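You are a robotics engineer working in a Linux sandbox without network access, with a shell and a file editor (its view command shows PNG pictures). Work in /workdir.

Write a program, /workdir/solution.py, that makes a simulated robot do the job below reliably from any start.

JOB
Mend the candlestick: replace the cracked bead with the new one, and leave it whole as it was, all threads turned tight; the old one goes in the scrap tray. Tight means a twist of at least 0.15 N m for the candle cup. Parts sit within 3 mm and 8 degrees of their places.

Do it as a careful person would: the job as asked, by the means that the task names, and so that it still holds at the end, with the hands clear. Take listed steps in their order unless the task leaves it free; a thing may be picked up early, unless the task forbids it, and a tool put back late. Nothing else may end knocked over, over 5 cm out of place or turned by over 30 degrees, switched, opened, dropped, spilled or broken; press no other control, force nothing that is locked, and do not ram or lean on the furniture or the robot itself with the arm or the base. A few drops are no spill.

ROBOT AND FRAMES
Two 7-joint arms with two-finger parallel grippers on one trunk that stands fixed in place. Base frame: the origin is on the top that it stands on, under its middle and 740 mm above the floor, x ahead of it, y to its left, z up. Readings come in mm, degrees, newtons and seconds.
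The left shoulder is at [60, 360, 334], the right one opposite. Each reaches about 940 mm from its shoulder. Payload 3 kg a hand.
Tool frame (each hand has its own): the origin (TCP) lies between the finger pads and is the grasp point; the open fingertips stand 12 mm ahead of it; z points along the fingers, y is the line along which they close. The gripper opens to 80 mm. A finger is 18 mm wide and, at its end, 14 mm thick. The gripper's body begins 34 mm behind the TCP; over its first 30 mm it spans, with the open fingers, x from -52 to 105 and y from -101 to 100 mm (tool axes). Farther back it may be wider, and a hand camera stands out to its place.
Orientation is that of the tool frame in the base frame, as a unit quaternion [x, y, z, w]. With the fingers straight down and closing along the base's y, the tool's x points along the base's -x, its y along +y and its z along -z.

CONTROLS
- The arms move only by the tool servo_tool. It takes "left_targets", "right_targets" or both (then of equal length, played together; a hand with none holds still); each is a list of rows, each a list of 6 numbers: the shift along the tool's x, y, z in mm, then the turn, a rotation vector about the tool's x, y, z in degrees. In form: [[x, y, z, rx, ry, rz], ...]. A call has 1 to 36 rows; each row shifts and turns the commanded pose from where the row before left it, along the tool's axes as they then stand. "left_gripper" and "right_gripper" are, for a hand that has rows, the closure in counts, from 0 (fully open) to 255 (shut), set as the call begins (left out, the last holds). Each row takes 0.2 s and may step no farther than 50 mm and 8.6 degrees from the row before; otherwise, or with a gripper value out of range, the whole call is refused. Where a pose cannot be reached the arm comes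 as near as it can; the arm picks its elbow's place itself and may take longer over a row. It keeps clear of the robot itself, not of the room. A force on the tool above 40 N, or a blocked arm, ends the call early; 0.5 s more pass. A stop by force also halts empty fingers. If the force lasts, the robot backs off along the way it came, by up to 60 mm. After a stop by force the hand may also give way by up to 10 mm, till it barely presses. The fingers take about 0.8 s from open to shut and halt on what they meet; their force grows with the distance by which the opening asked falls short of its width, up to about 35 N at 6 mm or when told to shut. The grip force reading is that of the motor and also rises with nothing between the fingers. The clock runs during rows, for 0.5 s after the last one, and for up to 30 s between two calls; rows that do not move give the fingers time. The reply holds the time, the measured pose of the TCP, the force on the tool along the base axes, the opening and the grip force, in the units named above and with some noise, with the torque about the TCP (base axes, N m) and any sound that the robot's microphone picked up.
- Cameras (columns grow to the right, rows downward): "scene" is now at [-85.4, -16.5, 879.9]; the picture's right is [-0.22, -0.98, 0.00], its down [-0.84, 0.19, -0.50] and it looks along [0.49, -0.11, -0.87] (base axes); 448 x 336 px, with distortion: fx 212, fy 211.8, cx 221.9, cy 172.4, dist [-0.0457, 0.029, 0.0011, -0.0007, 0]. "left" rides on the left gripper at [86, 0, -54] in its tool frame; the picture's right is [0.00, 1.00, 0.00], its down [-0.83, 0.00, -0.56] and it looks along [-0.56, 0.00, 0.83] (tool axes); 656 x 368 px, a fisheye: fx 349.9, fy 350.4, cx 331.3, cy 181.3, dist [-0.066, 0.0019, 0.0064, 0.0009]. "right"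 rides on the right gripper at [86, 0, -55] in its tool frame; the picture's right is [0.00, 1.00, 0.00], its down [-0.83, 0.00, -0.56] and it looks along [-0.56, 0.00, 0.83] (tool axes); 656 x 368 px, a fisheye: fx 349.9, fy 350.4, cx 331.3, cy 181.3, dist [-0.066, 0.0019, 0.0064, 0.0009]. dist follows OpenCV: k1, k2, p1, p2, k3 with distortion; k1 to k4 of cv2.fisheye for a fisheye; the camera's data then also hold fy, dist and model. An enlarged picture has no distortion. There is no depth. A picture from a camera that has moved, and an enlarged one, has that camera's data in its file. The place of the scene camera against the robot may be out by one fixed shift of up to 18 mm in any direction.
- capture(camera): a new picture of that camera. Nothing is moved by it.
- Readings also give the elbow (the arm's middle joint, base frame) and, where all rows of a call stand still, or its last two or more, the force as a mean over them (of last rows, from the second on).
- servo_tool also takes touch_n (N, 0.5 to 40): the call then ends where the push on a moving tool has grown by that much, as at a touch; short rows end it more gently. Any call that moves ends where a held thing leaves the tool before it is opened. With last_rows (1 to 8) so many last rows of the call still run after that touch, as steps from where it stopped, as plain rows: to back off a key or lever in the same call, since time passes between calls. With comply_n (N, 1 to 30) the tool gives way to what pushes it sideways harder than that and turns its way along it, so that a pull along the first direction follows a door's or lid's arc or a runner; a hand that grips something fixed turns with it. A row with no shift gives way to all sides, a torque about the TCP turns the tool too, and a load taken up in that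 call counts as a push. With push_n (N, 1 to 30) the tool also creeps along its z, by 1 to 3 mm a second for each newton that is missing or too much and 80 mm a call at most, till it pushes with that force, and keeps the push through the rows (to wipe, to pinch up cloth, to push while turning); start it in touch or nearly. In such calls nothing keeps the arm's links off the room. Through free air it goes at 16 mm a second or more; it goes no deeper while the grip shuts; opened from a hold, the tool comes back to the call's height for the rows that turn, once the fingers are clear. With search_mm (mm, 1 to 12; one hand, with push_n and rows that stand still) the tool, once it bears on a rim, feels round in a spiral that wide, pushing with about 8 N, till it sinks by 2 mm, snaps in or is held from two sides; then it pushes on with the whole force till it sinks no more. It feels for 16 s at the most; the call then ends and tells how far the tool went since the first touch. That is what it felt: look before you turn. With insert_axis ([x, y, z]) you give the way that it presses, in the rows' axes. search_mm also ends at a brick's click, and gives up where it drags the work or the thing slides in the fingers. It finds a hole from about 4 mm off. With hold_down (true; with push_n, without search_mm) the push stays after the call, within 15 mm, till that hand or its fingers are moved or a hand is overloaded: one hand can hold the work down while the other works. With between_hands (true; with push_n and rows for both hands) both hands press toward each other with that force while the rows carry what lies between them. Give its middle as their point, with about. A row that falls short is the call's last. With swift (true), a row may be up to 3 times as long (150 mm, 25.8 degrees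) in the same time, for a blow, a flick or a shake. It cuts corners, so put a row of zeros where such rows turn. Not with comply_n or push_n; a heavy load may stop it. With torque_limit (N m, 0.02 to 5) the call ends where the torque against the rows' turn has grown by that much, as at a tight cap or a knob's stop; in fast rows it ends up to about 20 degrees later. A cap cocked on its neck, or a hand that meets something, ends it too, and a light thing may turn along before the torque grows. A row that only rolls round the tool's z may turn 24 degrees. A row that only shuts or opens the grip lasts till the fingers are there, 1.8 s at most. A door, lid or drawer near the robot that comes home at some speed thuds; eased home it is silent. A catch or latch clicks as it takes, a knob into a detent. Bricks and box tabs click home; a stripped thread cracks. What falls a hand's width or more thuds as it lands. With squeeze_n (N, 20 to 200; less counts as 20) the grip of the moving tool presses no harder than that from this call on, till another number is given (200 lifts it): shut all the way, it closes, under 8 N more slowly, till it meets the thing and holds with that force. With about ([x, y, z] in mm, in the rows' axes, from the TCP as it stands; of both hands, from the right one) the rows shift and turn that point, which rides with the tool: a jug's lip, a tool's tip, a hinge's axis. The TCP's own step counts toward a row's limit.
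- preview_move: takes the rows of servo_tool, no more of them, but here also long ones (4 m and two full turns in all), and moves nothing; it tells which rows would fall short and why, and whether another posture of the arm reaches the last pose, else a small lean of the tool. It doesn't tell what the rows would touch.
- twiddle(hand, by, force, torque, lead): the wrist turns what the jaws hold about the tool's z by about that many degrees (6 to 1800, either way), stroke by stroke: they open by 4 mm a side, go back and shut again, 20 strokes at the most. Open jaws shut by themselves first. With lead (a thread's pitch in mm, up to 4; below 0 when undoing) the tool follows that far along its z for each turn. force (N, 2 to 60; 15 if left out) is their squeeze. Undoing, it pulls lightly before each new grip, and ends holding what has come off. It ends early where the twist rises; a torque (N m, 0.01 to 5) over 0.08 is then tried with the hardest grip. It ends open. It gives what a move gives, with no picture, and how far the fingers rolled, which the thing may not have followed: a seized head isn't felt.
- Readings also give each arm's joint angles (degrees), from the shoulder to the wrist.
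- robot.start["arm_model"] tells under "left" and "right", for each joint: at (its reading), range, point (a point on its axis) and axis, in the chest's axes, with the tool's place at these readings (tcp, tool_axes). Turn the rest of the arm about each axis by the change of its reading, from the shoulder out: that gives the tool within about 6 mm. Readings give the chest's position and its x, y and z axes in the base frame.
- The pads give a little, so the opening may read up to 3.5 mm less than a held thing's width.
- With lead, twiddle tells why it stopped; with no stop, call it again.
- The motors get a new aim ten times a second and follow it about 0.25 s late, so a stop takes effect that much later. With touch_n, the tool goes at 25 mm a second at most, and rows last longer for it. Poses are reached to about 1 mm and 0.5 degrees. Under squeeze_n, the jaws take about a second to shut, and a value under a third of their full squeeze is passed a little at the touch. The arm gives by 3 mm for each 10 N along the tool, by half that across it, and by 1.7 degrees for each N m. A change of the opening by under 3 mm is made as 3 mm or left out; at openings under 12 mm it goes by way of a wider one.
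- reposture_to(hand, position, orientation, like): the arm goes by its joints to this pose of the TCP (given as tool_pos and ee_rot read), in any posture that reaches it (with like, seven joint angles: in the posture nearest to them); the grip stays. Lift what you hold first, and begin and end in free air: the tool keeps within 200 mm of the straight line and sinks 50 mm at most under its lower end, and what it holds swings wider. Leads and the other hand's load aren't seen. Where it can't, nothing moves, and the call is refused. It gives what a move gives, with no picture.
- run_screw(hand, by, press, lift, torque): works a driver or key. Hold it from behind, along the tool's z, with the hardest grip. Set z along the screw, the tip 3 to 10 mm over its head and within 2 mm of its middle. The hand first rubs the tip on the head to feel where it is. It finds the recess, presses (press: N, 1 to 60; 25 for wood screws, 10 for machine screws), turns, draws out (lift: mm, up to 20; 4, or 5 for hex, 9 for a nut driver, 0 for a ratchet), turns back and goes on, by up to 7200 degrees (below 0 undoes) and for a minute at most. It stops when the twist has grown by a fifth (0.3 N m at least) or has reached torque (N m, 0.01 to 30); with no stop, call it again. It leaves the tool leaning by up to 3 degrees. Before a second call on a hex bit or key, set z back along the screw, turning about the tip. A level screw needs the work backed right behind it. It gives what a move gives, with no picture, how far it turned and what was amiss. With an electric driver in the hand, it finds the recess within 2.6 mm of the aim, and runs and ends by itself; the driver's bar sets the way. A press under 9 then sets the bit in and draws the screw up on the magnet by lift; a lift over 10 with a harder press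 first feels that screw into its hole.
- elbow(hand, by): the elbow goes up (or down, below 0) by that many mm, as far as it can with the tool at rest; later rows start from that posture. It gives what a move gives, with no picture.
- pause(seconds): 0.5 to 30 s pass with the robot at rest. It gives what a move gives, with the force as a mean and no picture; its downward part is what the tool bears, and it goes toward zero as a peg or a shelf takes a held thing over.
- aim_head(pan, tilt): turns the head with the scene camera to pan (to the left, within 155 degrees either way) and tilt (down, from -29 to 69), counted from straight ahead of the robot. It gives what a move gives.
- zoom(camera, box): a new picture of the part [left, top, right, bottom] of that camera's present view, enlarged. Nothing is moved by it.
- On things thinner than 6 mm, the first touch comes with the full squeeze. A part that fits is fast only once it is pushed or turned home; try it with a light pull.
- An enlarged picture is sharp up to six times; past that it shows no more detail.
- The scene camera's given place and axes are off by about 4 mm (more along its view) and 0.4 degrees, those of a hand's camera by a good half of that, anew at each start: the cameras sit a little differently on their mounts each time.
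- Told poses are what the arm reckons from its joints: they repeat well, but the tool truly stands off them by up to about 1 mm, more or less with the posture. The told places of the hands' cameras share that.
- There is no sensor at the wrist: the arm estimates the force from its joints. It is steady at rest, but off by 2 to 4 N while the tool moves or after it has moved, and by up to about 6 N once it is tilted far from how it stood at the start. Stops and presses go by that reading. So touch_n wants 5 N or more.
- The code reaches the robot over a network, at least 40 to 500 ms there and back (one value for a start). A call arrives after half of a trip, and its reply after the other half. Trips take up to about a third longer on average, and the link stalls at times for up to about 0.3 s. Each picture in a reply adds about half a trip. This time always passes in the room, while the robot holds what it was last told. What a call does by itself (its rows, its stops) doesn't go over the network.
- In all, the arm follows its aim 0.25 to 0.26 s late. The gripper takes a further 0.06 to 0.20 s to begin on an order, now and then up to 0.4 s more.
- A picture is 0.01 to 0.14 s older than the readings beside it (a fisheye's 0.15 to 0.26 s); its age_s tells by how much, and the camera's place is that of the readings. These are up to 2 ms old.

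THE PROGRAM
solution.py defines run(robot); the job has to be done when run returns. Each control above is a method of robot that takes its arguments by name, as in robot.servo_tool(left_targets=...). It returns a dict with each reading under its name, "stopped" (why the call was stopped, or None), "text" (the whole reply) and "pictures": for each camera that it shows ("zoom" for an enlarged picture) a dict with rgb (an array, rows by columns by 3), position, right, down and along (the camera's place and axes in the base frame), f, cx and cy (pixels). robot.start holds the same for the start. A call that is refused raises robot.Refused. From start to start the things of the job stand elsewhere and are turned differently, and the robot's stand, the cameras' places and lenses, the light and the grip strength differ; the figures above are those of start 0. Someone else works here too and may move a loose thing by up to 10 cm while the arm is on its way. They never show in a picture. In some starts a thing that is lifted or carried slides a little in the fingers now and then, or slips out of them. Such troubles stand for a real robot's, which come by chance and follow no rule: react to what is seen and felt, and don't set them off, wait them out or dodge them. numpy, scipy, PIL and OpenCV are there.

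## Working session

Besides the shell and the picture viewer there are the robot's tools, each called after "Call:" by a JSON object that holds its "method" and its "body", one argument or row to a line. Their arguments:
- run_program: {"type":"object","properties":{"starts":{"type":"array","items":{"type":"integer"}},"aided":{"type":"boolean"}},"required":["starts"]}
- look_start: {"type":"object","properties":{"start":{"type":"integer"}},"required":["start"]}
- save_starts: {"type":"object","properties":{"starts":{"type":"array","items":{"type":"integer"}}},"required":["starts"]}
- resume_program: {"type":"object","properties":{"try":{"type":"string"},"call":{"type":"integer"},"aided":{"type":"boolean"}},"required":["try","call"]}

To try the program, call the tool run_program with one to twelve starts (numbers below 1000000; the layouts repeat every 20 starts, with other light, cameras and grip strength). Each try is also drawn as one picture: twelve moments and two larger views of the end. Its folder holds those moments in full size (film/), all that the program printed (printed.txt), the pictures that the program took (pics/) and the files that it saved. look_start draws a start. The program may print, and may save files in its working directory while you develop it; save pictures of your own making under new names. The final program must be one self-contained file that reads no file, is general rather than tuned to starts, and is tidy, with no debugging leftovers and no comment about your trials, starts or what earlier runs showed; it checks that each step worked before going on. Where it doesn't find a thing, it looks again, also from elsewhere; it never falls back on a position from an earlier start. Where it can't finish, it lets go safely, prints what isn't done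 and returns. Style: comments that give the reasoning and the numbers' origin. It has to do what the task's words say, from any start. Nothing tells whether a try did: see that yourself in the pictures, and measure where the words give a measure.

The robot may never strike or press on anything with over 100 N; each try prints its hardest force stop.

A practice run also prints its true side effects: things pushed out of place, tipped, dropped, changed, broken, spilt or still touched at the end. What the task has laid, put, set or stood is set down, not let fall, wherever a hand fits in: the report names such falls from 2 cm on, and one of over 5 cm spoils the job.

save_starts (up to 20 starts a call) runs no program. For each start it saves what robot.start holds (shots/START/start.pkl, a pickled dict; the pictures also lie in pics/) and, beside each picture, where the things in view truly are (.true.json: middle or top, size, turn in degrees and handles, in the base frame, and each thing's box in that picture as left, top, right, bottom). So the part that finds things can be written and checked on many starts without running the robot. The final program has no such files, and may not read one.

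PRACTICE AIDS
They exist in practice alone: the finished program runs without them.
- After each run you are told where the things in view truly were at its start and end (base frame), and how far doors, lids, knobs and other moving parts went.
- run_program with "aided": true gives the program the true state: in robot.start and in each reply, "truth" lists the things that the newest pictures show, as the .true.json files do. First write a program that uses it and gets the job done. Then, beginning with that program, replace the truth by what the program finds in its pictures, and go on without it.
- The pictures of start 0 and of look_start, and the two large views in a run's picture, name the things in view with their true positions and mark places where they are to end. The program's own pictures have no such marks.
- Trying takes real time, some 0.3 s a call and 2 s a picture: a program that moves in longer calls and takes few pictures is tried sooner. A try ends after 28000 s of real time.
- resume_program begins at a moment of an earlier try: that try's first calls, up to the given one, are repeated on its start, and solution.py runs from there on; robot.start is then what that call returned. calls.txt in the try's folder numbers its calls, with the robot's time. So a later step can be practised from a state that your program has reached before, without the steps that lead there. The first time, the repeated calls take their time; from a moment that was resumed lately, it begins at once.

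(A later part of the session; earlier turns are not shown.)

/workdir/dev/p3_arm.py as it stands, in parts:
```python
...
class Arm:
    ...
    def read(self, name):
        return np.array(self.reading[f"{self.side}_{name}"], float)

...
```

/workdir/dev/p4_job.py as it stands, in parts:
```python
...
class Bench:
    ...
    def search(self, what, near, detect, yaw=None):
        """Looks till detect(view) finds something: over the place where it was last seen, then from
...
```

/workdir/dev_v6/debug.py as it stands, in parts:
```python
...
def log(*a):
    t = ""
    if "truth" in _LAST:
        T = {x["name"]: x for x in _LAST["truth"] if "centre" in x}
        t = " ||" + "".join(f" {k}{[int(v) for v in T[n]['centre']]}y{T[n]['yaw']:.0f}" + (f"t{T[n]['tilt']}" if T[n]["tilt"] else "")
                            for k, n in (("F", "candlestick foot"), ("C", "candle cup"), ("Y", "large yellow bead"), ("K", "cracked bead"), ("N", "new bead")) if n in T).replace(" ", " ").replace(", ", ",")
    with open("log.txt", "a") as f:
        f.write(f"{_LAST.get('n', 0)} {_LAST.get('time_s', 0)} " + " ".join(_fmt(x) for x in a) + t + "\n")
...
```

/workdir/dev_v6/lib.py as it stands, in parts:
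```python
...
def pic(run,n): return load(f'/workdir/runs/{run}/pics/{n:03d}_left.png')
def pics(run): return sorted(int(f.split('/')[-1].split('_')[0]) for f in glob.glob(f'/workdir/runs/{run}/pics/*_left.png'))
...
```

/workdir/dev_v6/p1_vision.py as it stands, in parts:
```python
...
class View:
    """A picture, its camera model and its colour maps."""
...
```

```bash
cd /workdir && sed -n 1,250p dev/p5_steps.py
```

```text
WHOLE = (NEW, YELLOW, CUP)
PITCH = 1.0  # of the cup's thread
LEAD_IN = 155.3  # the cup's height when it rests on the start of its thread; on the rod's tip it is 158
PUSH = 27.0  # the loose foot slips at 0.15 N m by its own weight, at about 0.4 N m under this push
FIRM = 20.0  # the most that is pressed without feedback: a stiff posture may make nearly twice that of it
STEADY = 16.0  # this push keeps the foot in its place while the thread runs free
STEP = 6.0  # degrees; once the cup is down, each such step adds 0.07 N m
TIGHT = 0.22  # the 0.15 N m that are asked for, and the error of a mean of six readings
CLEAR = np.array([420.0, 0.0, 300.0])  # where the hand ends, 120 mm over the tallest thing
PARKED = (35, -20, -75, 105, -20, 80, 0)  # the right arm leans away, the narrow side of its shoulder toward the work


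class Job(Bench):
    """The steps of the job. Each one either does its part or raises a Setback."""

    def __init__(self, robot):
        super().__init__(robot)
        self.calibrated = self.scrapped = self.tight = self.done = False
        self.regrip = False  # the held part has to be set down and taken anew
        self.twists = []  # the torque as read after each clockwise turn of the cup

    # The hand

    def clasp(self):
        stopped = self.arm.grip(0)
        log("clasp", self.arm.width)
        if stopped or not self.gripping():
            raise Setback(stopped or "the fingers shut on nothing")

    def hold(self, part, middle, axis=UP):
        """Notes that the part that was seen at this pose is now in the fingers, which centre it."""
        middle = (middle - self.arm.position) @ self.arm.rotation
        self.held = Held(part, np.array([middle[0], self.off_centre, middle[2]]), axis @ self.arm.rotation)
        self.regrip = False
        self.loose.pop(part, None)
        if part in self.stack:
            self.stack.remove(part)

    def release(self):
        self.held = None
        if self.arm.grip(OPEN):  # a stop by force halts the fingers too
            self.checked(self.arm.grip(OPEN))

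    def held_middle(self):
        return self.arm.position + self.arm.rotation @ self.held.middle

    def calibrate(self):
        """Finds how the hand camera really sits from views of the foot and cup all round. The
        told pose is off by up to 4 mm, and the beads pass over the rod with only 1 mm to spare."""
        self.hover()
        low, high = self.wrist_range()
        views = []
        for heading in np.linspace(high - (high - low) / 9, low, 3):
            self.checked(self.arm.roll_to(heading, opening=OPEN))
            views.append(self.watch_stick())
        self.reach(at_height(self.stick, CUP.seat + CUP.ahead), facing(yaw_of(self.arm.rotation)))
        views.append(self.look())

        def scene(x):
            for view in views:
                view.remount(x[:6])
            return [(view, part, self.stick + [*x[6:], part.seat], UP) for view in views for part in (FOOT, CUP)]

        x, shares = fit_outlines(scene, np.array([3, 3, 4, 0.3, 0.3, 0.3, 10, 10]))
        log("mount", x, shares)
        if np.median(shares) < 0.45:
            raise Setback("the views of the candlestick do not agree")
        self.mount, self.stick = x[:6], self.stick + [*x[6:], 0]
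        # The table's colour is best taken from a view in which the lamp's glare doesn't clip it.
        self.wood = min((view.table_colour() for view in views), key=lambda wood: wood.max() > 235)
        self.calibrated = True

    # Parts on the table

    def coax(self, part, middle, goal):
        """Draws a part out of a tray's corner, where the fingers don't fit beside it. Their tips
        stay 2.5 mm over the rim, and one of them pushes the part's upper half."""
        way = at_height(goal - middle, 0)
        rotation = self.plan(at_height(middle, TRAY[2] + 15), 12, (0, TILTS[1], -25), part,
                             lambda rotation: 150 * (1 - abs(rotation[:, 1] @ unit(way))))
        point = at_height(middle - 12 * rotation[:, 2], TRAY[2] + 2.5 + hang(rotation))
        self.travel(point + 40 * UP, rotation, opening=2 * part.radius + 5)
        self.reach(point, rotation)
        self.reach(point + rotation[:, 1] * (rotation[:, 1] @ way), rotation)
        self.loose[part] = middle + self.arm.position - point
        log("coaxed", middle, self.loose[part])
        self.release()
        self.rise()

    def pick(self, part):
        middle, axis, view = self.locate(part)

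        def cost(rotation):
            """A part that lies is gripped so that tilting the hand can stand it up."""
            own = axis @ rotation
            left = angle(facing(0, np.clip(plumb_tilt(own), *TILTS)) @ own, UP)
            return left + 10 * (not self.sits_well(part, part.ahead * UP, own))

        rotation = self.plan(middle, part.ahead, (0, TILTS[1], -25, TILTS[0]), part, cost)
        # Aslant, 6 mm keep the fingertips' corners off the table and the cup's flange between the pads.
        ahead = part.ahead if angle(axis @ rotation, -UP) < 1 else 6.0
        tray = self.tray_under(middle)
        # A tray is seen only to about 2 mm, so failed tries count as a lack of room too.
        cramped = self.clearance(self.tcp_for(middle, rotation, ahead), rotation, part) < 3 or len(self.shunned) > 1
        if tray and cramped and flat(middle - tray[0]) > 15:
            self.coax(part, middle, tray[0])
            return
        lean = 0.1 if part.colour == "gold" and axis[2] < 0.99 else 0.0
        views = [view]
        for above in (70, 0):
            point = self.tcp_for(middle, rotation, ahead) + above * UP
            if above:
                self.travel(point, rotation, opening=OPEN)
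            else:
                self.reach(point, rotation)
            # Views from several heights give the place by parallax, to about 0.3 mm.
            views.append(self.look())
            middle, axis, share = measure(views, part, middle, axis, np.diag([5, 5, 2]), lean, (5, 2, 1))
            log("pick", part.name, middle, axis, share)
            if share < 0.2:  # close up and in a tray's shade, most of a bead's rim looks grey
                raise Setback(f"the {part.name} is not where it lay")
        self.arm.settle(self.tcp_for(middle, rotation, ahead), rotation)
        self.clasp()
        self.hold(part, middle, axis)

    def set_down(self, place):
        """Sets the held part down, as nearly upright as the hand can tilt, and sees where it stays."""
        part = self.held.part
        tilt = np.clip(plumb_tilt(self.held.axis), *TILTS)
        # The lesser tilts are for a tray, whose rim the gripper's body has to clear.
        tilts = sorted({tilt, max(tilt, -40), max(tilt, -35)})
        rotation = self.plan(at_height(place, self.floor(place) + part.half), self.held.middle[2], tilts)

        def resting():
            middle = at_height(place, self.floor(place) + part.lift(rotation @ self.held.axis))
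            return middle - rotation @ self.held.middle

        self.travel(resting() + 45 * UP, rotation)  # over anything that may have come to lie there
        slack = 18  # a part that can't be made out in the fingers is set down by touch alone
        with suppress(Setback):
            self.see_held(self.look())
            slack = 6
        # The force reading may feign a touch, but hardly twice. A stop comes 0.3 s late, so the end is slow.
        for gap, pace in ((4, 5), (4, 5), (-5, 1.2)):
            if self.arm.position[2] > resting()[2] + gap + 2:
                self.arm.move((resting() + gap * UP, rotation), pace=pace, touch_n=7)
                self.checked(None)
                log("lowered", self.arm.position - resting(), self.arm.read("wrist_force"))
        if self.arm.position[2] > resting()[2] + slack:
            raise Setback(f"something is under the {part.name}")
        self.loose[part] = self.held_middle()
        self.release()
        self.rise()
        self.locate(part)

    def discard(self):
        self.rise()
        near = self.scrap[0] if self.scrap else None
        _, self.scrap = self.search("scrap tray", near, lambda view: find_tray(view, True))
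        if near is not None and flat(self.scrap[0] - near) < 25:  # else it may be partly out of view: the next step looks again
            self.set_down(self.scrap[0])
            self.scrapped = tray_gap(self.scrap, self.loose[CRACKED]) < -10

    # Parts on the rod

    def take_off(self, part):
        self.hover()
        # From above, the rod's tip would meet the palm before the pads got round the cracked bead.
        tilt, ahead = (-50, 4.0) if part is CRACKED else (0, part.ahead)
        rotation = self.plan(at_height(self.stick, part.seat), ahead, (tilt,), FOOT)
        self.travel(self.tcp_for(at_height(self.stick, part.seat + 55), rotation, ahead), rotation, opening=OPEN)
        self.watch_stick()
        middle = at_height(self.stick, part.seat)
        self.reach(self.tcp_for(middle, rotation, ahead), rotation)
        self.arm.settle(self.tcp_for(middle, rotation, ahead), rotation)
        self.clasp()
        self.hold(part, middle)
        self.rise(ROD_TOP + part.half + 25, pace=10)
        self.see_held(self.look())

    def upright(self, rotation):
        """The rotation, leaned so that the held part's axis is plumb."""
        axis = rotation @ self.held.axis
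        return turn(unit(np.cross(axis, UP) + 1e-12) * angle(axis, UP)) @ rotation

    def thread(self, rotation):
        """Lowers the held part over the rod's tip, as far as it goes. Returns whether it went on."""
        part = self.held.part

        def pose(height):
            aim = self.upright(rotation)
            return at_height(self.stick, height) - aim @ self.held.middle, aim

        self.travel(*pose(ROD_TOP + part.half + 7))
        self.see_held(self.watch_stick())
        self.arm.settle(*pose(ROD_TOP + part.half + 4))
        # A bead goes to its seat, or till the rod's tip is 2.5 mm from the palm; it slides the rest.
        by_palm = ROD_TOP - (PALM - 2.5 + self.held.middle[2]) / abs(self.held.axis[2])
        home, slack = (LEAD_IN, 1.2) if part is CUP else (max(part.seat, by_palm), 3.0)
        # 12 N push a part that is up to 2 mm off down the tip's chamfer; else the hand feels round.
        stopped = self.arm.move(pose(max(by_palm, home - 8)), pace=3, touch_n=12)
        self.checked(None)
        log("thread", self.held_middle() - self.stick, home, stopped and stopped[:70])
        if self.held_middle()[2] > home + slack:
            self.arm.play([STILL] * 2, push_n=12, search_mm=4, insert_axis=(-UP @ self.arm.rotation).tolist())
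            self.checked(None)
            self.arm.press(-12)
            log("felt", self.held_middle() - self.stick)
        self.watch_stick()
        return self.held_middle()[2] < home + slack and flat(self.held_middle() - self.stick) < 5

    def put_on(self):
        part = self.held.part
        self.see_held(self.hover())
        if not self.sits_well(*self.held):
            return
        if part is CUP:
            low, high = self.wrist_range()
            rotation = facing(self.arm.bearing(self.stick) + high)
        else:
            rotation = self.plan(at_height(self.stick, part.seat + 10), part.ahead, (plumb_tilt(self.held.axis),), FOOT)
        if not (self.thread(rotation) or self.thread(rotation)):
            raise Setback(f"the {part.name} does not go on the rod")
        self.held = None
        self.stack.append(part)
        if part is CUP:
            # Only its thread holds the cup, so it gets its first stroke before the fingers open.
            self.stroke(high - low, 6)
            if self.comes_off():
                raise Setback("the cup's thread did not take")
        self.release()
        if part is not CUP and self.check_rod(part, part.seat) is None:
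            raise Setback(f"the {part.name} is not on its seat")

    # The cup's thread

    def wrist_range(self):
        """The headings between which the hand, now over the candlestick, can roll clear of the robot."""
        def free(heading):
            rotation = facing(self.arm.bearing(self.stick) + heading)
            return self.arm.can_reach([(at_height(self.stick, z), rotation) for z in (TRAVEL, CUP.seat + CUP.ahead)])

        low, high = (next(filter(free, order), 0) for order in (HEADINGS, reversed(HEADINGS)))
        if high - low < 75:
            raise OutOfReach("the hand has no room to turn the cup")
        return low, high

    def cup_height(self, view, expected):
```

```bash
cd /workdir && sed -n 251,480p dev/p5_steps.py; cat dev/debug.py
```

```text
        height = self.on_rod(view, CUP, expected)
        if height is None:
            raise Setback("the cup is not on the rod")
        return height

    def come_to_cup(self):
        """Brings the open fingers round the cup. Returns its height and the wrist's range."""
        height = self.cup_height(self.hover(), (CUP.seat + LEAD_IN) / 2)
        low, high = self.wrist_range()
        rotation = facing(yaw_of(self.arm.rotation))
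        self.reach(self.tcp_for(at_height(self.stick, height), rotation, CUP.ahead), rotation)
        return height, low, high

    def take_cup(self, heading, height):
        """Winds the open hand back to a heading and grips the cup, wherever the last stroke has
        left the foot. Returns the cup's height."""
        self.checked(self.arm.roll_to(heading, opening=OPEN))
        height = self.cup_height(self.watch_stick(), height)
        rotation = facing(self.arm.bearing(self.stick) + heading)
        self.arm.settle(self.tcp_for(at_height(self.stick, height), rotation, CUP.ahead), rotation)
        self.clasp()
        return height

    def roll_cup(self, rows):
        return self.arm.play(rows, about=[0, self.off_centre, 0])

    def stroke(self, degrees, push):
        """Turns the cup, clockwise above nought, leaning on it so that the foot stays put."""
        self.checked(self.arm.press(push))
        self.checked(self.roll_cup(roll_rows(degrees, min(23.5, abs(degrees) / 6))))
        if degrees > 0:
            self.twists.append(self.arm.read("torque")[2])
        log("stroke", degrees, self.arm.read("wrist_force"), self.arm.read("torque")[2], "J", self.arm.creep(), self.arm.read("joint angles"), self.arm.read("elbow"))
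        self.checked(self.arm.press(PITCH * degrees / 360 / GIVE - push))

    def comes_off(self):
        """Tries the cup with a pull of 5 mm. If it is free, and so now held, the bead under it stays
        behind; if not, either the arm gives or the whole candlestick comes along."""
        before = self.arm.position[2]
        self.checked(self.arm.play([[0, 0, -1, 0, 0, 0]] * 5 + [STILL]))
        bead = self.on_rod(self.look(), YELLOW, YELLOW.seat + 2) or YELLOW.seat
        free = (self.arm.position[2] - before) - (bead - YELLOW.seat) > 2.5
        log("pull", self.arm.position[2] - before, bead, self.arm.read("wrist_force"))
        if free:
            self.hold(CUP, self.arm.position + self.arm.rotation @ [0, 0, CUP.ahead])
        else:
            self.checked(self.arm.play([[0, 0, 1.25, 0, 0, 0]] * 4))
        return free

    def unscrew(self):
        height, low, high = self.come_to_cup()
        for strokes in range(12 * 360 // (high - low)):  # twice the turns that the thread has
            height = self.take_cup(low, height)
            # A cup that has dropped back onto the rod may be loose already, and would drag the foot round.
            if strokes == 0 and height > LEAD_IN - 0.7 and self.comes_off():
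                break
            if height < CUP.seat + 1:  # it may still be tight, so the turn begins slowly and under a firm push
                self.stroke(-45, FIRM)
            self.stroke(self.arm.heading() - high, STEADY)
            height += PITCH * (high - low) / 360
            if height > LEAD_IN - 1 and self.comes_off():
                break
            self.release()
        else:
            raise Setback("the cup does not come off")
        self.rise(pace=8)
        self.see_held(self.watch_stick())

    def twist(self):
        """How much the last six readings exceed those of the free thread. Each is off by about
        0.09 N m, anew after each move, so only a mean over several steps tells."""
        return np.mean(self.twists[-6:]) - np.median(self.twists[:-6]) if len(self.twists) > 11 else 0.0

    def tighten(self, span):
        """Turns the gripped cup step by step under the whole push, till it is fast or the wrist is at its end."""
        self.checked(self.arm.press(STEADY))
        for _ in range(int(span / STEP)):
            # Each step makes up half of the push that is lacking; push_n would overshoot on so stiff a thing.
            lacking = PUSH - self.arm.read("wrist_force")[2]
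            self.checked(self.roll_cup([self.arm.press_row(np.clip(lacking / 2, -6, 6)) + [0, 0, 0, 0, 0, STEP]]))
            self.twists.append(self.arm.read("torque")[2])
            log("step", self.arm.heading(), self.twists[-1], self.twist(), self.arm.read("wrist_force"), self.arm.position, "J", self.arm.creep(), self.arm.read("joint angles"), self.arm.read("elbow"))
            if self.twist() > TIGHT:
                break
        self.checked(self.arm.press(-PUSH))
        log("eased", self.arm.read("wrist_force"))
        # The fingertips have slid down onto the flange by now: they only loosen, and rise off it before they open.
        self.checked(self.arm.grip(self.arm.width + 4))
        log("loosened", self.arm.width, self.arm.read("wrist_force"))
        self.checked(self.arm.press(-7))

    def screw_down(self):
        height, low, high = self.come_to_cup()
        slow = 0  # degrees turned in steps
        for _ in range(12 * 360 // (high - low)):
            expected, height = height, self.take_cup(high, height)
            # The height is seen to about 0.3 mm, which is 110 degrees: so much is left for the steps.
            free = min(high - low, 360 * (height - CUP.seat) / PITCH - 130)
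            if free > 60 and height < expected + 0.6:
                self.stroke(free, STEADY)
                height -= PITCH * free / 360
            else:
                self.tighten(high - low)
                slow += high - low
            self.release()
            if slow and self.twist() > TIGHT:
                self.tight = self.cup_height(self.watch_stick(), height) < CUP.seat + 2
                log("twist", self.twist(), self.tight)
                if not self.tight:  # fast, but not down: it is cocked, and has to be started anew
                    self.unscrew()
                return
            if slow > 800 and height < CUP.seat + 0.45:
                raise Unfinished("the foot slips before the cup is tight")
        raise Setback("the cup does not go down")

    # The whole job

    def inspect(self):
        """A last look at the scrap tray and at the candlestick."""
        place, _, _ = self.locate(CRACKED)
        self.scrapped = tray_gap(self.scrap, place) < -10
        height = self.check_rod(CUP, CUP.seat)
        self.tight = height is not None and height < CUP.seat + 2
        self.done = self.scrapped and self.tight

    def step(self):
        """Does what comes next, going by where the parts are."""
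        missing = [part for part in WHOLE if part not in self.stack]
        if not self.calibrated:
            self.calibrate()
        elif self.held and self.held.part is CRACKED:
            self.discard()
        elif self.held and self.held.part is missing[0] and not self.regrip and self.sits_well(*self.held):
            self.put_on()
        elif self.held:
            self.set_down(self.free_spot())
        elif CRACKED in self.stack and CUP in self.stack:
            self.unscrew()
        elif CRACKED in self.stack:
            self.take_off(self.stack[-1])
        elif not self.scrapped:
            self.pick(CRACKED)
        elif missing:
            self.pick(missing[0])
        elif not self.tight:
            self.screw_down()
        else:
            self.inspect()

    def take_stock(self):
        """After a setback: frees the hand, and sees where the candlestick and the part in question are."""
        self.shunned.append(self.arm.heading())
        if self.held and self.gripping():
            self.regrip = True
            self.rise(pace=10)
            self.hover()
            return
        lost = self.held and self.held.part
        if lost:
            self.loose[lost] = self.held_middle()
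            if all(part.seat < lost.seat for part in self.stack) and flat(self.loose[lost] - self.stick) < 30:
                self.stack.append(lost)  # it may well have fallen onto the rod
        self.release()
        self.arm.call("pause", seconds=2)  # for what has fallen to come to rest
        self.rise()
        if self.calibrated and self.stack:
            top = self.stack[-1]
            if self.check_rod(top, (top.seat + LEAD_IN) / 2 if top is CUP else top.seat) is None:
                lost = self.stack.pop()
                self.loose[lost] = self.stick
            else:
                self.loose.pop(top, None)
        else:
            self.hover()
        if lost in self.loose:
            self.locate(lost)

    def mend(self):
        self.survey()
        Arm(self.robot, "right").fold(PARKED)
        setbacks, shaken = 0, False
        for _ in range(90):  # 14 steps do it when nothing goes wrong
            try:
                if shaken:
                    self.take_stock()
                else:
                    self.step()
                    if not self.held:
                        self.shunned = []
                shaken = False
            except (Setback, self.robot.Refused, ValueError) as why:  # the last is a fit that has run wild
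                print(f"Setback: {why}")
                log("SETBACK", repr(why))
                shaken = True
                setbacks += 7 if "blocked" in str(why) else 1  # an arm that meets the room doesn't keep trying
            if self.done or setbacks > 20:
                break
        if not self.done:
            raise Unfinished("too much has gone wrong")

    def withdraw(self):
        """Sets down what is still in the hand, and takes the hand clear."""
        with suppress(Setback, Unfinished, self.robot.Refused):
            if self.held and self.gripping():
                self.set_down(self.free_spot())
        with suppress(Setback, self.robot.Refused):
            if self.held and self.gripping():
                self.arm.move((at_height(self.arm.position, 12), self.arm.rotation), pace=5, touch_n=6)
            self.release()
            self.travel(CLEAR, self.plan(CLEAR))

    def undone(self):
        left = [f"the {part.name} is not on the rod" for part in WHOLE if part not in self.stack]
        left += ["the cracked bead is not in the scrap tray"] * (not self.scrapped)
        return "; ".join(left + ["the cup is not tight"] * (not self.tight)) or "the last check"


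def run(robot):
    job = Job(robot)
    try:
        job.mend()
        print("The candlestick is mended.")
    except Unfinished as why:
        print(f"Stopped, since {why}. Not done: {job.undone()}.")
    finally:
        job.withdraw()


# ---- debug harness (not part of the final program) ----
import time as _time
_LAST = {}
def _fmt(v):
    if isinstance(v, (np.ndarray, list, tuple)):
        return "[" + " ".join(_fmt(x) for x in v) + "]"
    if isinstance(v, (float, np.floating)):
        return f"{v:.2f}"
    return str(v)
def log(*a):
    t = ""
    if "truth" in _LAST:
        T = {x["name"]: x for x in _LAST["truth"] if "centre" in x}
        t = " ||" + "".join(f" {k}{[int(v) for v in T[n]['centre']]}y{T[n]['yaw']:.0f}" + (f"t{T[n]['tilt']}" if T[n]["tilt"] else "")
                            for k, n in (("F", "candlestick foot"), ("C", "candle cup"), ("Y", "large yellow bead"), ("K", "cracked bead"), ("N", "new bead")) if n in T).replace(" ", " ").replace(", ", ",")
    with open("log.txt", "a") as f:
        f.write(f"{_LAST.get('n', 0)} {_LAST.get('time_s', 0)} " + " ".join(_fmt(x) for x in a) + t + "\n")
class _Spy:
    def __init__(self, robot):
        self._r, self.start, self.Refused = robot, robot.start, robot.Refused
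    def __getattr__(self, name):
        def call(**given):
            reply = getattr(self._r, name)(**given)
            _LAST["n"] = _LAST.get("n", 0) + 1
            if name == "preview_move":
                if "fall short" in reply["text"]: log("veto", reply["text"][26:130])
                return reply
            _LAST.update(reply)
            if "search_mm" in given: log("search:", reply["text"].split("time_s")[0][:400].replace("\n", " "))
            odd = [l[:160] for l in reply["text"].split("\n") if any(w in l for w in ("heard", "out of reach", "short by", "left the tool", "passed its limit", "blocked"))]
            if odd: log("!!", name, odd, reply.get("left_joint angles"))
            return reply
        return call
_run = run
def run(robot):
    _run(_Spy(robot))
    print("cpu", round(_time.process_time(), 1))
```

```bash
cd /workdir && ls runs | tail -12; for d in runs/025_*; do echo == $d; grep "unwind\|unwound\|SETBACK\|!!\| twist \|loosened\|eased" $d/log.txt | sed 's/||.*//' | cut -c1-200; tail -1 $d/log.txt | cut -c1-20; done
```

```text
024_start138
024_start139
024_start145
024_start146
025_start141
025_start142
025_start152
025_start155
025_start157
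025_start159
025_start165
025_start166
== runs/025_start141
376 443.3 eased [-1.80 -3.80 2.40] 
377 445.0 loosened 30.40 [-1.90 -1.00 0.20] 
380 446.9 twist 0.26 True 
384 449.6 unwind [293.10 124.30 260.40] 26.54 [4.30 -18.40 47.10 142.30 -2.60 80.80 -27.90] 
385 451.6 unwound [293.30 124.70 260.50] 4.36 [26.90 -13.80 25.20 142.30 -8.40 81.50 -21.80] 
389 454.5 plan [420.
== runs/025_start142
388 456.8 eased [1.10 0.90 1.50] 
389 458.1 loosened 30.40 [-0.20 1.20 1.00] 
405 475.7 eased [0.00 1.80 -2.60] 
406 477.8 loosened 30.40 [-0.40 1.80 1.60] 
409 479.7 twist 0.31 True 
411 481.8 unwind [208.80 -41.70 245.40] 35.02 [6.80 -28.60 62.90 146.10 32.60 52.10 14.50] 
412 483.4 unwound [208.90 -41.70 245.60] 10.46 [31.60 -17.20 38.50 147.60 14.70 46.40 27.90] 
419 488.8 plan [420.
== runs/025_start152
139 168.2 unwind [226.00 -190.40 245.40] -30.04 [73.90 10.10 -0.80 119.10 0.40 50.70 74.50] 
140 169.8 unwound [226.00 -190.00 244.90] -3.00 [47.40 11.20 26.60 119.10 -6.30 50.90 79.10] 
206 250.6 SETBACK Setback('the new bead is not where it lay') 
268 317.4 unwind [260.20 -60.40 244.70] 23.54 [15.10 -10.70 49.30 140.50 11.10 47.10 -38.50] 
269 318.8 unwound [260.00 -60.70 244.70] 4.10 [34.60 -8.00 29.90 140.70 5.50 46.50 -34.30] 
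296 350.1 unwind [226.90 -190.30 244.70] 37.28 [9.40 25.50 68.40 117.50 -28.70 56.30 -145.40] 
297 351.6 unwound [226.40 -190.30 244.80] 11.42 [33.40 13.70 41.30 118.40 -11.30 52.10 -156.90] 
378 435.9 eased [1.50 0.90 6.00] 
379 437.4 loosened 31.30 [0.60 -0.20 0.40] 
453 522.1 eased [3.40 -3.80 4.30] 
454 523.9 loosened 30.40 [1.80 -0.60 0.60] 
457 526.0 twist 0.26 True 
465 533.6 plan [420.
== runs/025_start155
128 159.1 unwind [310.30 -83.30 245.30] -27.14 [63.50 0.10 -2.90 132.20 0.30 48.20 75.00] 
129 160.8 unwound [310.30 -83.30 245.10] -27.14 [63.50 0.10 -2.90 132.20 0.30 48.20 75.00] 
140 175.8 unwind [359.90 -210.40 244.50] -24.92 [62.30 21.40 0.00 102.60 0.10 56.00 74.90] 
141 177.2 unwound [360.00 -210.00 244.10] -8.24 [46.70 22.30 17.40 102.60 -8.00 56.30 80.00] 
273 333.0 unwind [309.80 -82.90 244.60] 65.84 [-27.20 30.60 91.60 130.40 -37.50 56.80 -137.90] 
274 336.6 unwound [309.80 -83.00 244.90] -18.34 [54.70 -0.10 5.90 132.50 0.00 47.70 -164.40] 
382 467.8 eased [1.10 -1.20 5.10] 
383 469.6 loosened 30.60 [0.10 0.70 -0.60] 
386 471.5 twist 0.25 True 
394 478.1 plan [420.
== runs/025_start157
22 19.0 !! elbow [left hand out of reach, approached as far as the arm can: row 1] [68.80 18.90 5.80 114.60 -2.40 46.80 -163.40] 
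139 164.7 unwind [220.30 -218.50 245.00] -73.94 [116.90 19.60 -45.30 113.00 17.10 54.10 63.30] 
140 167.3 unwound [219.90 -218.10 244.90] -14.36 [59.60 14.60 15.80 113.50 -5.30 52.50 78.30] 
268 313.4 !! servo_tool [heard: thud stopped in row 7 (left hand): the held thing left the tool; the commanded pose is now the measured one] [29.00 8.70 36.10 131.90 -8.50 41.00 36.50] 
268 313.4 SETBACK Setback('the cup slipped from the fingers') 
285 332.3 !! elbow [left hand out of reach, approached as far as the arm can: row 1] [43.00 15.40 27.20 122.00 -10.20 44.80 -98.00] 
304 362.7 unwind [328.40 -141.20 245.40] -31.46 [70.40 8.30 -5.50 122.70 -18.80 47.60 91.10] 
305 364.2 unwound [328.70 -140.90 245.70] -7.20 [46.50 8.70 19.00 122.40 -23.50 48.90 94.30] 
335 408.0 !! elbow [left hand out of reach, approached as far as the arm can: row 1] [35.00 15.40 27.20 122.20 -9.60 44.70 -158.30] 
492 585.3 eased [-2.70 1.10 9.60] 
493 587.0 loosened 30.40 [-1.60 -0.10 1.80] 
496 589.0 twist 0.24 True 
504 598.7 plan [420.
== runs/025_start159
130 173.2 unwind [252.80 -99.10 245.50] -31.74 [72.00 -1.90 -4.90 134.60 0.20 47.30 74.60] 
131 175.1 unwound [252.50 -99.40 245.70] -8.64 [48.90 -2.00 18.20 134.60 1.30 47.40 73.90] 
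271 348.2 unwind [252.50 -98.90 245.50] 67.86 [-26.40 22.10 95.50 133.50 -28.40 52.20 -144.50] 
272 351.8 unwound [252.70 -99.00 245.30] -10.72 [51.10 -2.10 16.20 134.90 0.30 46.90 -165.30] 
391 496.6 eased [0.80 0.00 6.50] 
392 498.2 loosened 30.30 [1.20 2.70 6.70] 
407 514.7 eased [-1.80 2.30 6.10] 
408 516.0 loosened 30.30 [-0.90 1.90 5.00] 
411 518.2 twist 0.28 True 
419 525.7 plan [420.
== runs/025_start165
389 454.1 eased [0.50 0.00 -1.00] 
390 456.2 loosened 30.30 [0.60 -1.00 -0.80] 
406 472.8 eased [1.30 -2.90 1.80] 
407 474.1 loosened 30.60 [1.20 -1.20 2.60] 
410 475.9 twist 0.23 True 
418 482.5 plan [420.
== runs/025_start166
387 487.1 eased [1.80 1.60 1.70] 
388 488.5 loosened 31.20 [-0.90 1.80 1.40] 
391 490.5 twist 0.26 True 
393 492.8 unwind [202.00 -49.40 245.30] 43.78 [-2.20 -37.90 71.50 143.40 42.30 59.00 -10.60] 
394 494.4 unwound [202.10 -49.30 245.30] 19.32 [23.40 -18.10 47.80 145.90 17.30 48.10 8.00] 
404 503.8 plan [420.
```

```bash
cd /workdir && for d in runs/025_*; do echo == $d; grep " stroke \| step " $d/log.txt | sed 's/||.*//' | sed 's/.* J //' | awk '{printf "%d ", $1}'; echo;  grep " stroke \| step " $d/log.txt | sed 's/||.*//' | awk '{printf "%d ", $(NF-1)}'; echo; done
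```

```text
== runs/025_start141
1 -6 3 -4 -3 -3 -2 -2 -1 -1 -1 5 9 12 15 17 19 20 21 24 15 16 16 16 17 17 18 18 18 19 19 20 20 21 21 22 22 23 23 24 
274 273 273 273 275 275 276 275 277 278 278 280 280 280 279 280 279 279 280 281 279 279 279 279 279 278 278 278 279 279 279 279 279 279 279 279 279 280 280 280 
== runs/025_start142
-5 0 -4 1 2 2 2 3 3 3 4 4 0 1 2 3 4 11 13 16 41 41 40 39 38 38 37 36 36 35 35 34 34 33 33 32 32 31 31 30 30 30 29 29 28 28 28 28 27 27 27 26 26 26 25 25 25 24 24 24 58 58 58 57 57 56 
291 290 291 290 291 292 292 294 294 294 295 295 295 294 293 292 292 290 291 290 281 283 283 283 284 283 284 285 284 285 285 286 286 286 286 286 286 285 286 286 286 287 287 287 287 286 286 286 286 286 287 287 287 287 287 287 287 287 287 288 251 253 254 257 259 260 
== runs/025_start152
8 -20 7 -23 -23 -25 -27 -28 -28 -29 -30 -30 28 9 10 10 -22 -23 -22 -21 -20 -19 -18 -17 -16 -15 -14 -13 -12 -11 -10 -9 -8 -7 -6 -5 -4 -3 -2 -1 0 -1 0 1 2 2 3 5 6 7 8 9 10 11 12 14 14 15 16 1 -18 -17 -16 -15 -14 -13 -12 -11 -10 -9 -10 -9 -8 -7 -6 -5 -4 -3 -2 -1 0 0 1 2 3 4 
211 196 212 195 195 194 194 193 193 193 194 194 232 213 215 213 194 195 195 195 196 197 196 198 197 199 199 200 200 201 201 201 202 203 202 204 203 205 205 206 205 206 206 206 207 207 209 209 209 210 212 212 213 214 215 216 216 216 217 205 195 196 196 197 197 198 198 199 198 200 199 200 201 200 200 201 202 203 203 204 204 204 206 205 206 207 
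== runs/025_start155
7 -12 5 -13 -14 -18 -17 -19 -22 -23 -25 -27 50 -12 -13 -9 -10 -7 -4 -3 -12 -22 -21 -21 -25 -24 -23 -22 -22 -21 -20 -19 -19 -18 -17 -16 -15 -15 -14 -13 -12 -11 -11 
261 251 260 251 252 250 251 251 248 248 249 247 330 252 252 254 253 254 255 256 250 247 248 248 246 245 245 246 247 247 248 248 248 248 248 249 250 250 249 251 251 250 251 
== runs/025_start157
-31 -62 -32 -64 -65 -65 -66 -67 -68 -69 -70 -70 9 8 9 11 11 11 13 12 -15 -23 -22 -21 -20 -19 -18 -17 -16 -15 -14 -13 -11 -10 -9 -8 -9 -8 -7 -6 -5 -3 -2 -1 0 0 1 2 3 4 5 6 7 8 9 10 
172 155 171 153 154 153 153 154 152 153 153 153 198 197 199 200 199 200 201 199 182 179 179 180 179 181 180 182 183 183 184 184 185 185 186 187 185 186 188 188 189 189 190 189 191 191 192 193 193 193 194 195 195 197 198 199 
== runs/025_start159
3 -13 2 -18 -18 -23 -20 -24 -27 -29 -31 -32 46 -9 -3 -3 -2 2 1 5 -18 -17 -16 -16 -15 -14 -14 -13 -12 -12 -11 -10 -10 -9 -8 -7 -7 -6 -5 -5 -4 -3 -2 -2 -1 0 0 0 1 2 3 4 4 5 6 7 8 9 7 7 -12 -11 -10 -10 -9 
255 249 255 249 249 248 249 248 249 249 247 248 299 254 256 254 255 257 255 257 249 249 248 248 248 248 248 249 250 250 250 250 251 251 250 250 251 251 251 252 252 253 253 253 253 254 254 254 253 254 254 255 256 255 256 257 257 257 257 257 251 250 250 250 250 
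== runs/025_start165
1 -9 3 -7 -6 -11 -8 -7 -9 -7 -12 -9 13 19 21 25 27 33 37 42 11 11 12 12 13 14 14 15 15 16 17 18 18 19 20 21 24 25 26 27 28 29 30 31 32 33 34 35 36 37 38 40 41 42 43 44 45 46 47 48 14 15 16 16 17 17 
264 264 265 264 264 265 264 265 266 266 266 266 270 271 271 272 274 277 280 285 267 267 267 267 266 268 266 268 268 268 267 267 268 268 269 269 271 271 271 272 272 273 274 274 275 276 277 278 279 280 282 282 284 286 288 290 292 295 296 299 267 267 267 267 266 267 
== runs/025_start166
-6 -3 -4 -1 0 0 1 2 2 2 2 2 12 14 16 22 25 30 33 38 58 59 60 60 60 60 60 60 60 60 60 
287 287 287 285 287 287 288 289 290 290 291 291 290 289 288 287 287 284 284 283 256 248 225 226 228 229 230 232 234 235 237 
```

```bash
cd /workdir && cat dev/lib.py dev/ed.py; ls shots | head -30; ls shots/0 shots/0/pics; ls runs/025_start141/pics | head -20; awk 'length>120' dev/p[1-5]_*.py | grep -v "^ *log(" | wc -l
```

```text
import sys,glob,json,numpy as np,cv2
sys.path.insert(0,'/workdir/dev')
from cam import load
def log(*a): pass
for f in ('p1_vision','p2_find','p3_arm','p4_job'): exec(open(f'/workdir/dev/{f}.py').read())
def pic(run,n): return load(f'/workdir/runs/{run}/pics/{n:03d}_left.png')
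def pics(run): return sorted(int(f.split('/')[-1].split('_')[0]) for f in glob.glob(f'/workdir/runs/{run}/pics/*_left.png'))
def mount_of(run):
    l=[l for l in open(f'/workdir/runs/{run}/log.txt') if ' mount ' in l][-1]
    return np.array(l.split('[')[1].split(']')[0].split(),float)[:6]
def draw(view,items,s=2,reach=2):
    im=cv2.resize(view.picture['rgb'][...,::-1],None,fx=s,fy=s,interpolation=cv2.INTER_CUBIC)
    for part,c,a in items:
        fr=frame_about(a); loc,_=part.limb((view.eye-c)@fr)
        for u in view.project(c+loc@fr.T): cv2.circle(im,tuple(np.round((u+.5)*s-.5).astype(int)),0,(255,0,0),-1)
        _,uv,_,_=view.edges(part,c,a,reach)
        for u in uv: cv2.circle(im,tuple(np.round((u+.5)*s-.5).astype(int)),0,(0,255,0),-1)
    return im
import pickle
def tool_pose(run,view):
    st=load(f'/workdir/runs/{run}/pics/000_left.png'); S=pickle.load(open(f'/workdir/shots/{int(run.split("start")[1])%20}/start.pkl','rb'))
    R0=Rotation.from_quat(S['left_ee_rot']).as_matrix(); ax=camera_axes(st); tic=((np.array(S['left_tool_pos'])-st['position'])@ax, ax.T@R0)
    ax=camera_axes(view.picture); return view.picture['position']+ax@tic[0], ax@tic[1]
def sub(p, old, new):
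    p='/workdir/dev/'+p; s=open(p).read(); assert s.count(old)==1, (p, old[:60], s.count(old)); open(p,'w').write(s.replace(old,new))
def between(p, a, b, new):
    p='/workdir/dev/'+p; s=open(p).read(); i=s.index(a); j=s.index(b,i); open(p,'w').write(s[:i]+new+s[j:])
0
1
10
11
12
13
14
15
16
17
18
19
2
3
4
5
6
7
8
9
shots/0:
pics
start.pkl

shots/0/pics:
000_left.json
000_left.png
000_left.true.json
000_right.json
000_right.png
000_right.true.json
000_scene.json
000_scene.png
000_scene.true.json
000_left.json
000_left.png
000_right.json
000_right.png
000_scene.json
000_scene.png
001_scene.json
001_scene.png
002_zoom.json
002_zoom.png
007_left.json
007_left.png
010_left.json
010_left.png
014_left.json
014_left.png
017_left.json
017_left.png
019_left.json
019_left.png
10
```

```bash
cd /workdir && python3 - <<'E'
import re,glob,numpy as np,collections
S=collections.defaultdict(list)
for f in glob.glob('runs/02[345]_*/log.txt'):
    for l in open(f):
        l=l.split('||')[0]
        w=l.split()
        if len(w)<3: continue
        if w[2]=='on_rod': S['on_rod '+w[3]].append(float(w[-1]))
        if w[2]=='pick': S['pick '+w[3]].append(float(w[-1]))
        if w[2]=='sight':
            m=re.search(r'\] ([\d.]+) \[',l); S['sight '+w[3]].append(float(m.group(1)))
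        if w[2]=='held':
            v=re.findall(r'\] ([\d.]+)\]',l); S['held '+w[3]].append(max(map(float,v)))
        if w[2]=='mount':
            v=re.findall(r'\[([^\]]*)\]',l)[1]; S['mount'].append(np.median([float(x) for x in v.split()]))
        if w[2]=='twist': S['twist'].append(float(w[3]))
for k,v in sorted(S.items()): print(k,len(v),np.round(np.percentile(v,[0,1,5,25,50,95]),2))
E
```

```text
held cracked 64 [0.75 0.75 0.76 0.81 0.83 0.89]
held cup 130 [0.56 0.57 0.6  0.64 0.68 0.74]
held new 64 [0.67 0.68 0.7  0.79 0.82 0.91]
held yellow 128 [0.68 0.69 0.78 0.83 0.89 0.98]
mount 32 [0.77 0.77 0.77 0.78 0.79 0.8 ]
on_rod cup 689 [0.66 0.71 0.74 0.79 0.8  0.84]
on_rod new 33 [0.9  0.9  0.92 0.95 0.96 0.98]
on_rod yellow 141 [0.49 0.56 0.58 0.59 0.62 0.94]
pick cup 71 [0.1  0.59 0.86 0.94 0.99 1.  ]
pick new 66 [0.13 0.29 0.41 0.48 0.8  1.  ]
pick yellow 66 [0.   0.39 0.64 0.69 0.9  1.  ]
sight cracked 69 [0.77 0.78 0.78 0.81 0.82 0.86]
sight cup 75 [0.6  0.6  0.82 0.96 0.96 0.99]
sight new 33 [0.97 0.97 0.98 1.   1.   1.  ]
sight yellow 65 [1. 1. 1. 1. 1. 1.]
twist 32 [0.22 0.22 0.23 0.24 0.26 0.3 ]
```

```bash
cd /workdir && python3 - <<'E'
import sys; sys.path.insert(0,'dev')
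exec(open('dev/lib.py').read())
import os
out={k:[] for k in ('red','teal','gold')}
for run in sorted(os.listdir('runs'))[-20:]:
    v=View(pic(run,pics(run)[1]))
    for k in out:
        m=cv2.erode(v.masks[k].astype(np.uint8),np.ones((5,5)))>0
        if m.sum()>20: out[k].append((np.median(v.warm[m]),np.median(v.golden[m])))
for k,x in out.items(): print(k,len(x),np.round(np.percentile(x,[0,50,100],axis=0),2).tolist())
E
awk 'length>120{print FILENAME": "FNR": "length}' dev/p[1-5]_*.py
```

```text
red 20 [[0.73, -0.12], [0.75, -0.1], [0.79, -0.08]]
teal 20 [[-1.01, -0.17], [-0.97, -0.15], [-0.84, -0.13]]
gold 20 [[0.17, 0.71], [0.18, 0.74], [0.2, 0.8]]
dev/p2_find.py: 45: 123
dev/p2_find.py: 51: 131
dev/p3_arm.py: 140: 121
dev/p4_job.py: 114: 129
dev/p4_job.py: 115: 122
dev/p4_job.py: 125: 136
dev/p4_job.py: 144: 126
dev/p4_job.py: 229: 128
dev/p4_job.py: 252: 122
dev/p4_job.py: 273: 125
dev/p4_job.py: 284: 127
dev/p5_steps.py: 162: 128
dev/p5_steps.py: 283: 166
dev/p5_steps.py: 332: 201
```

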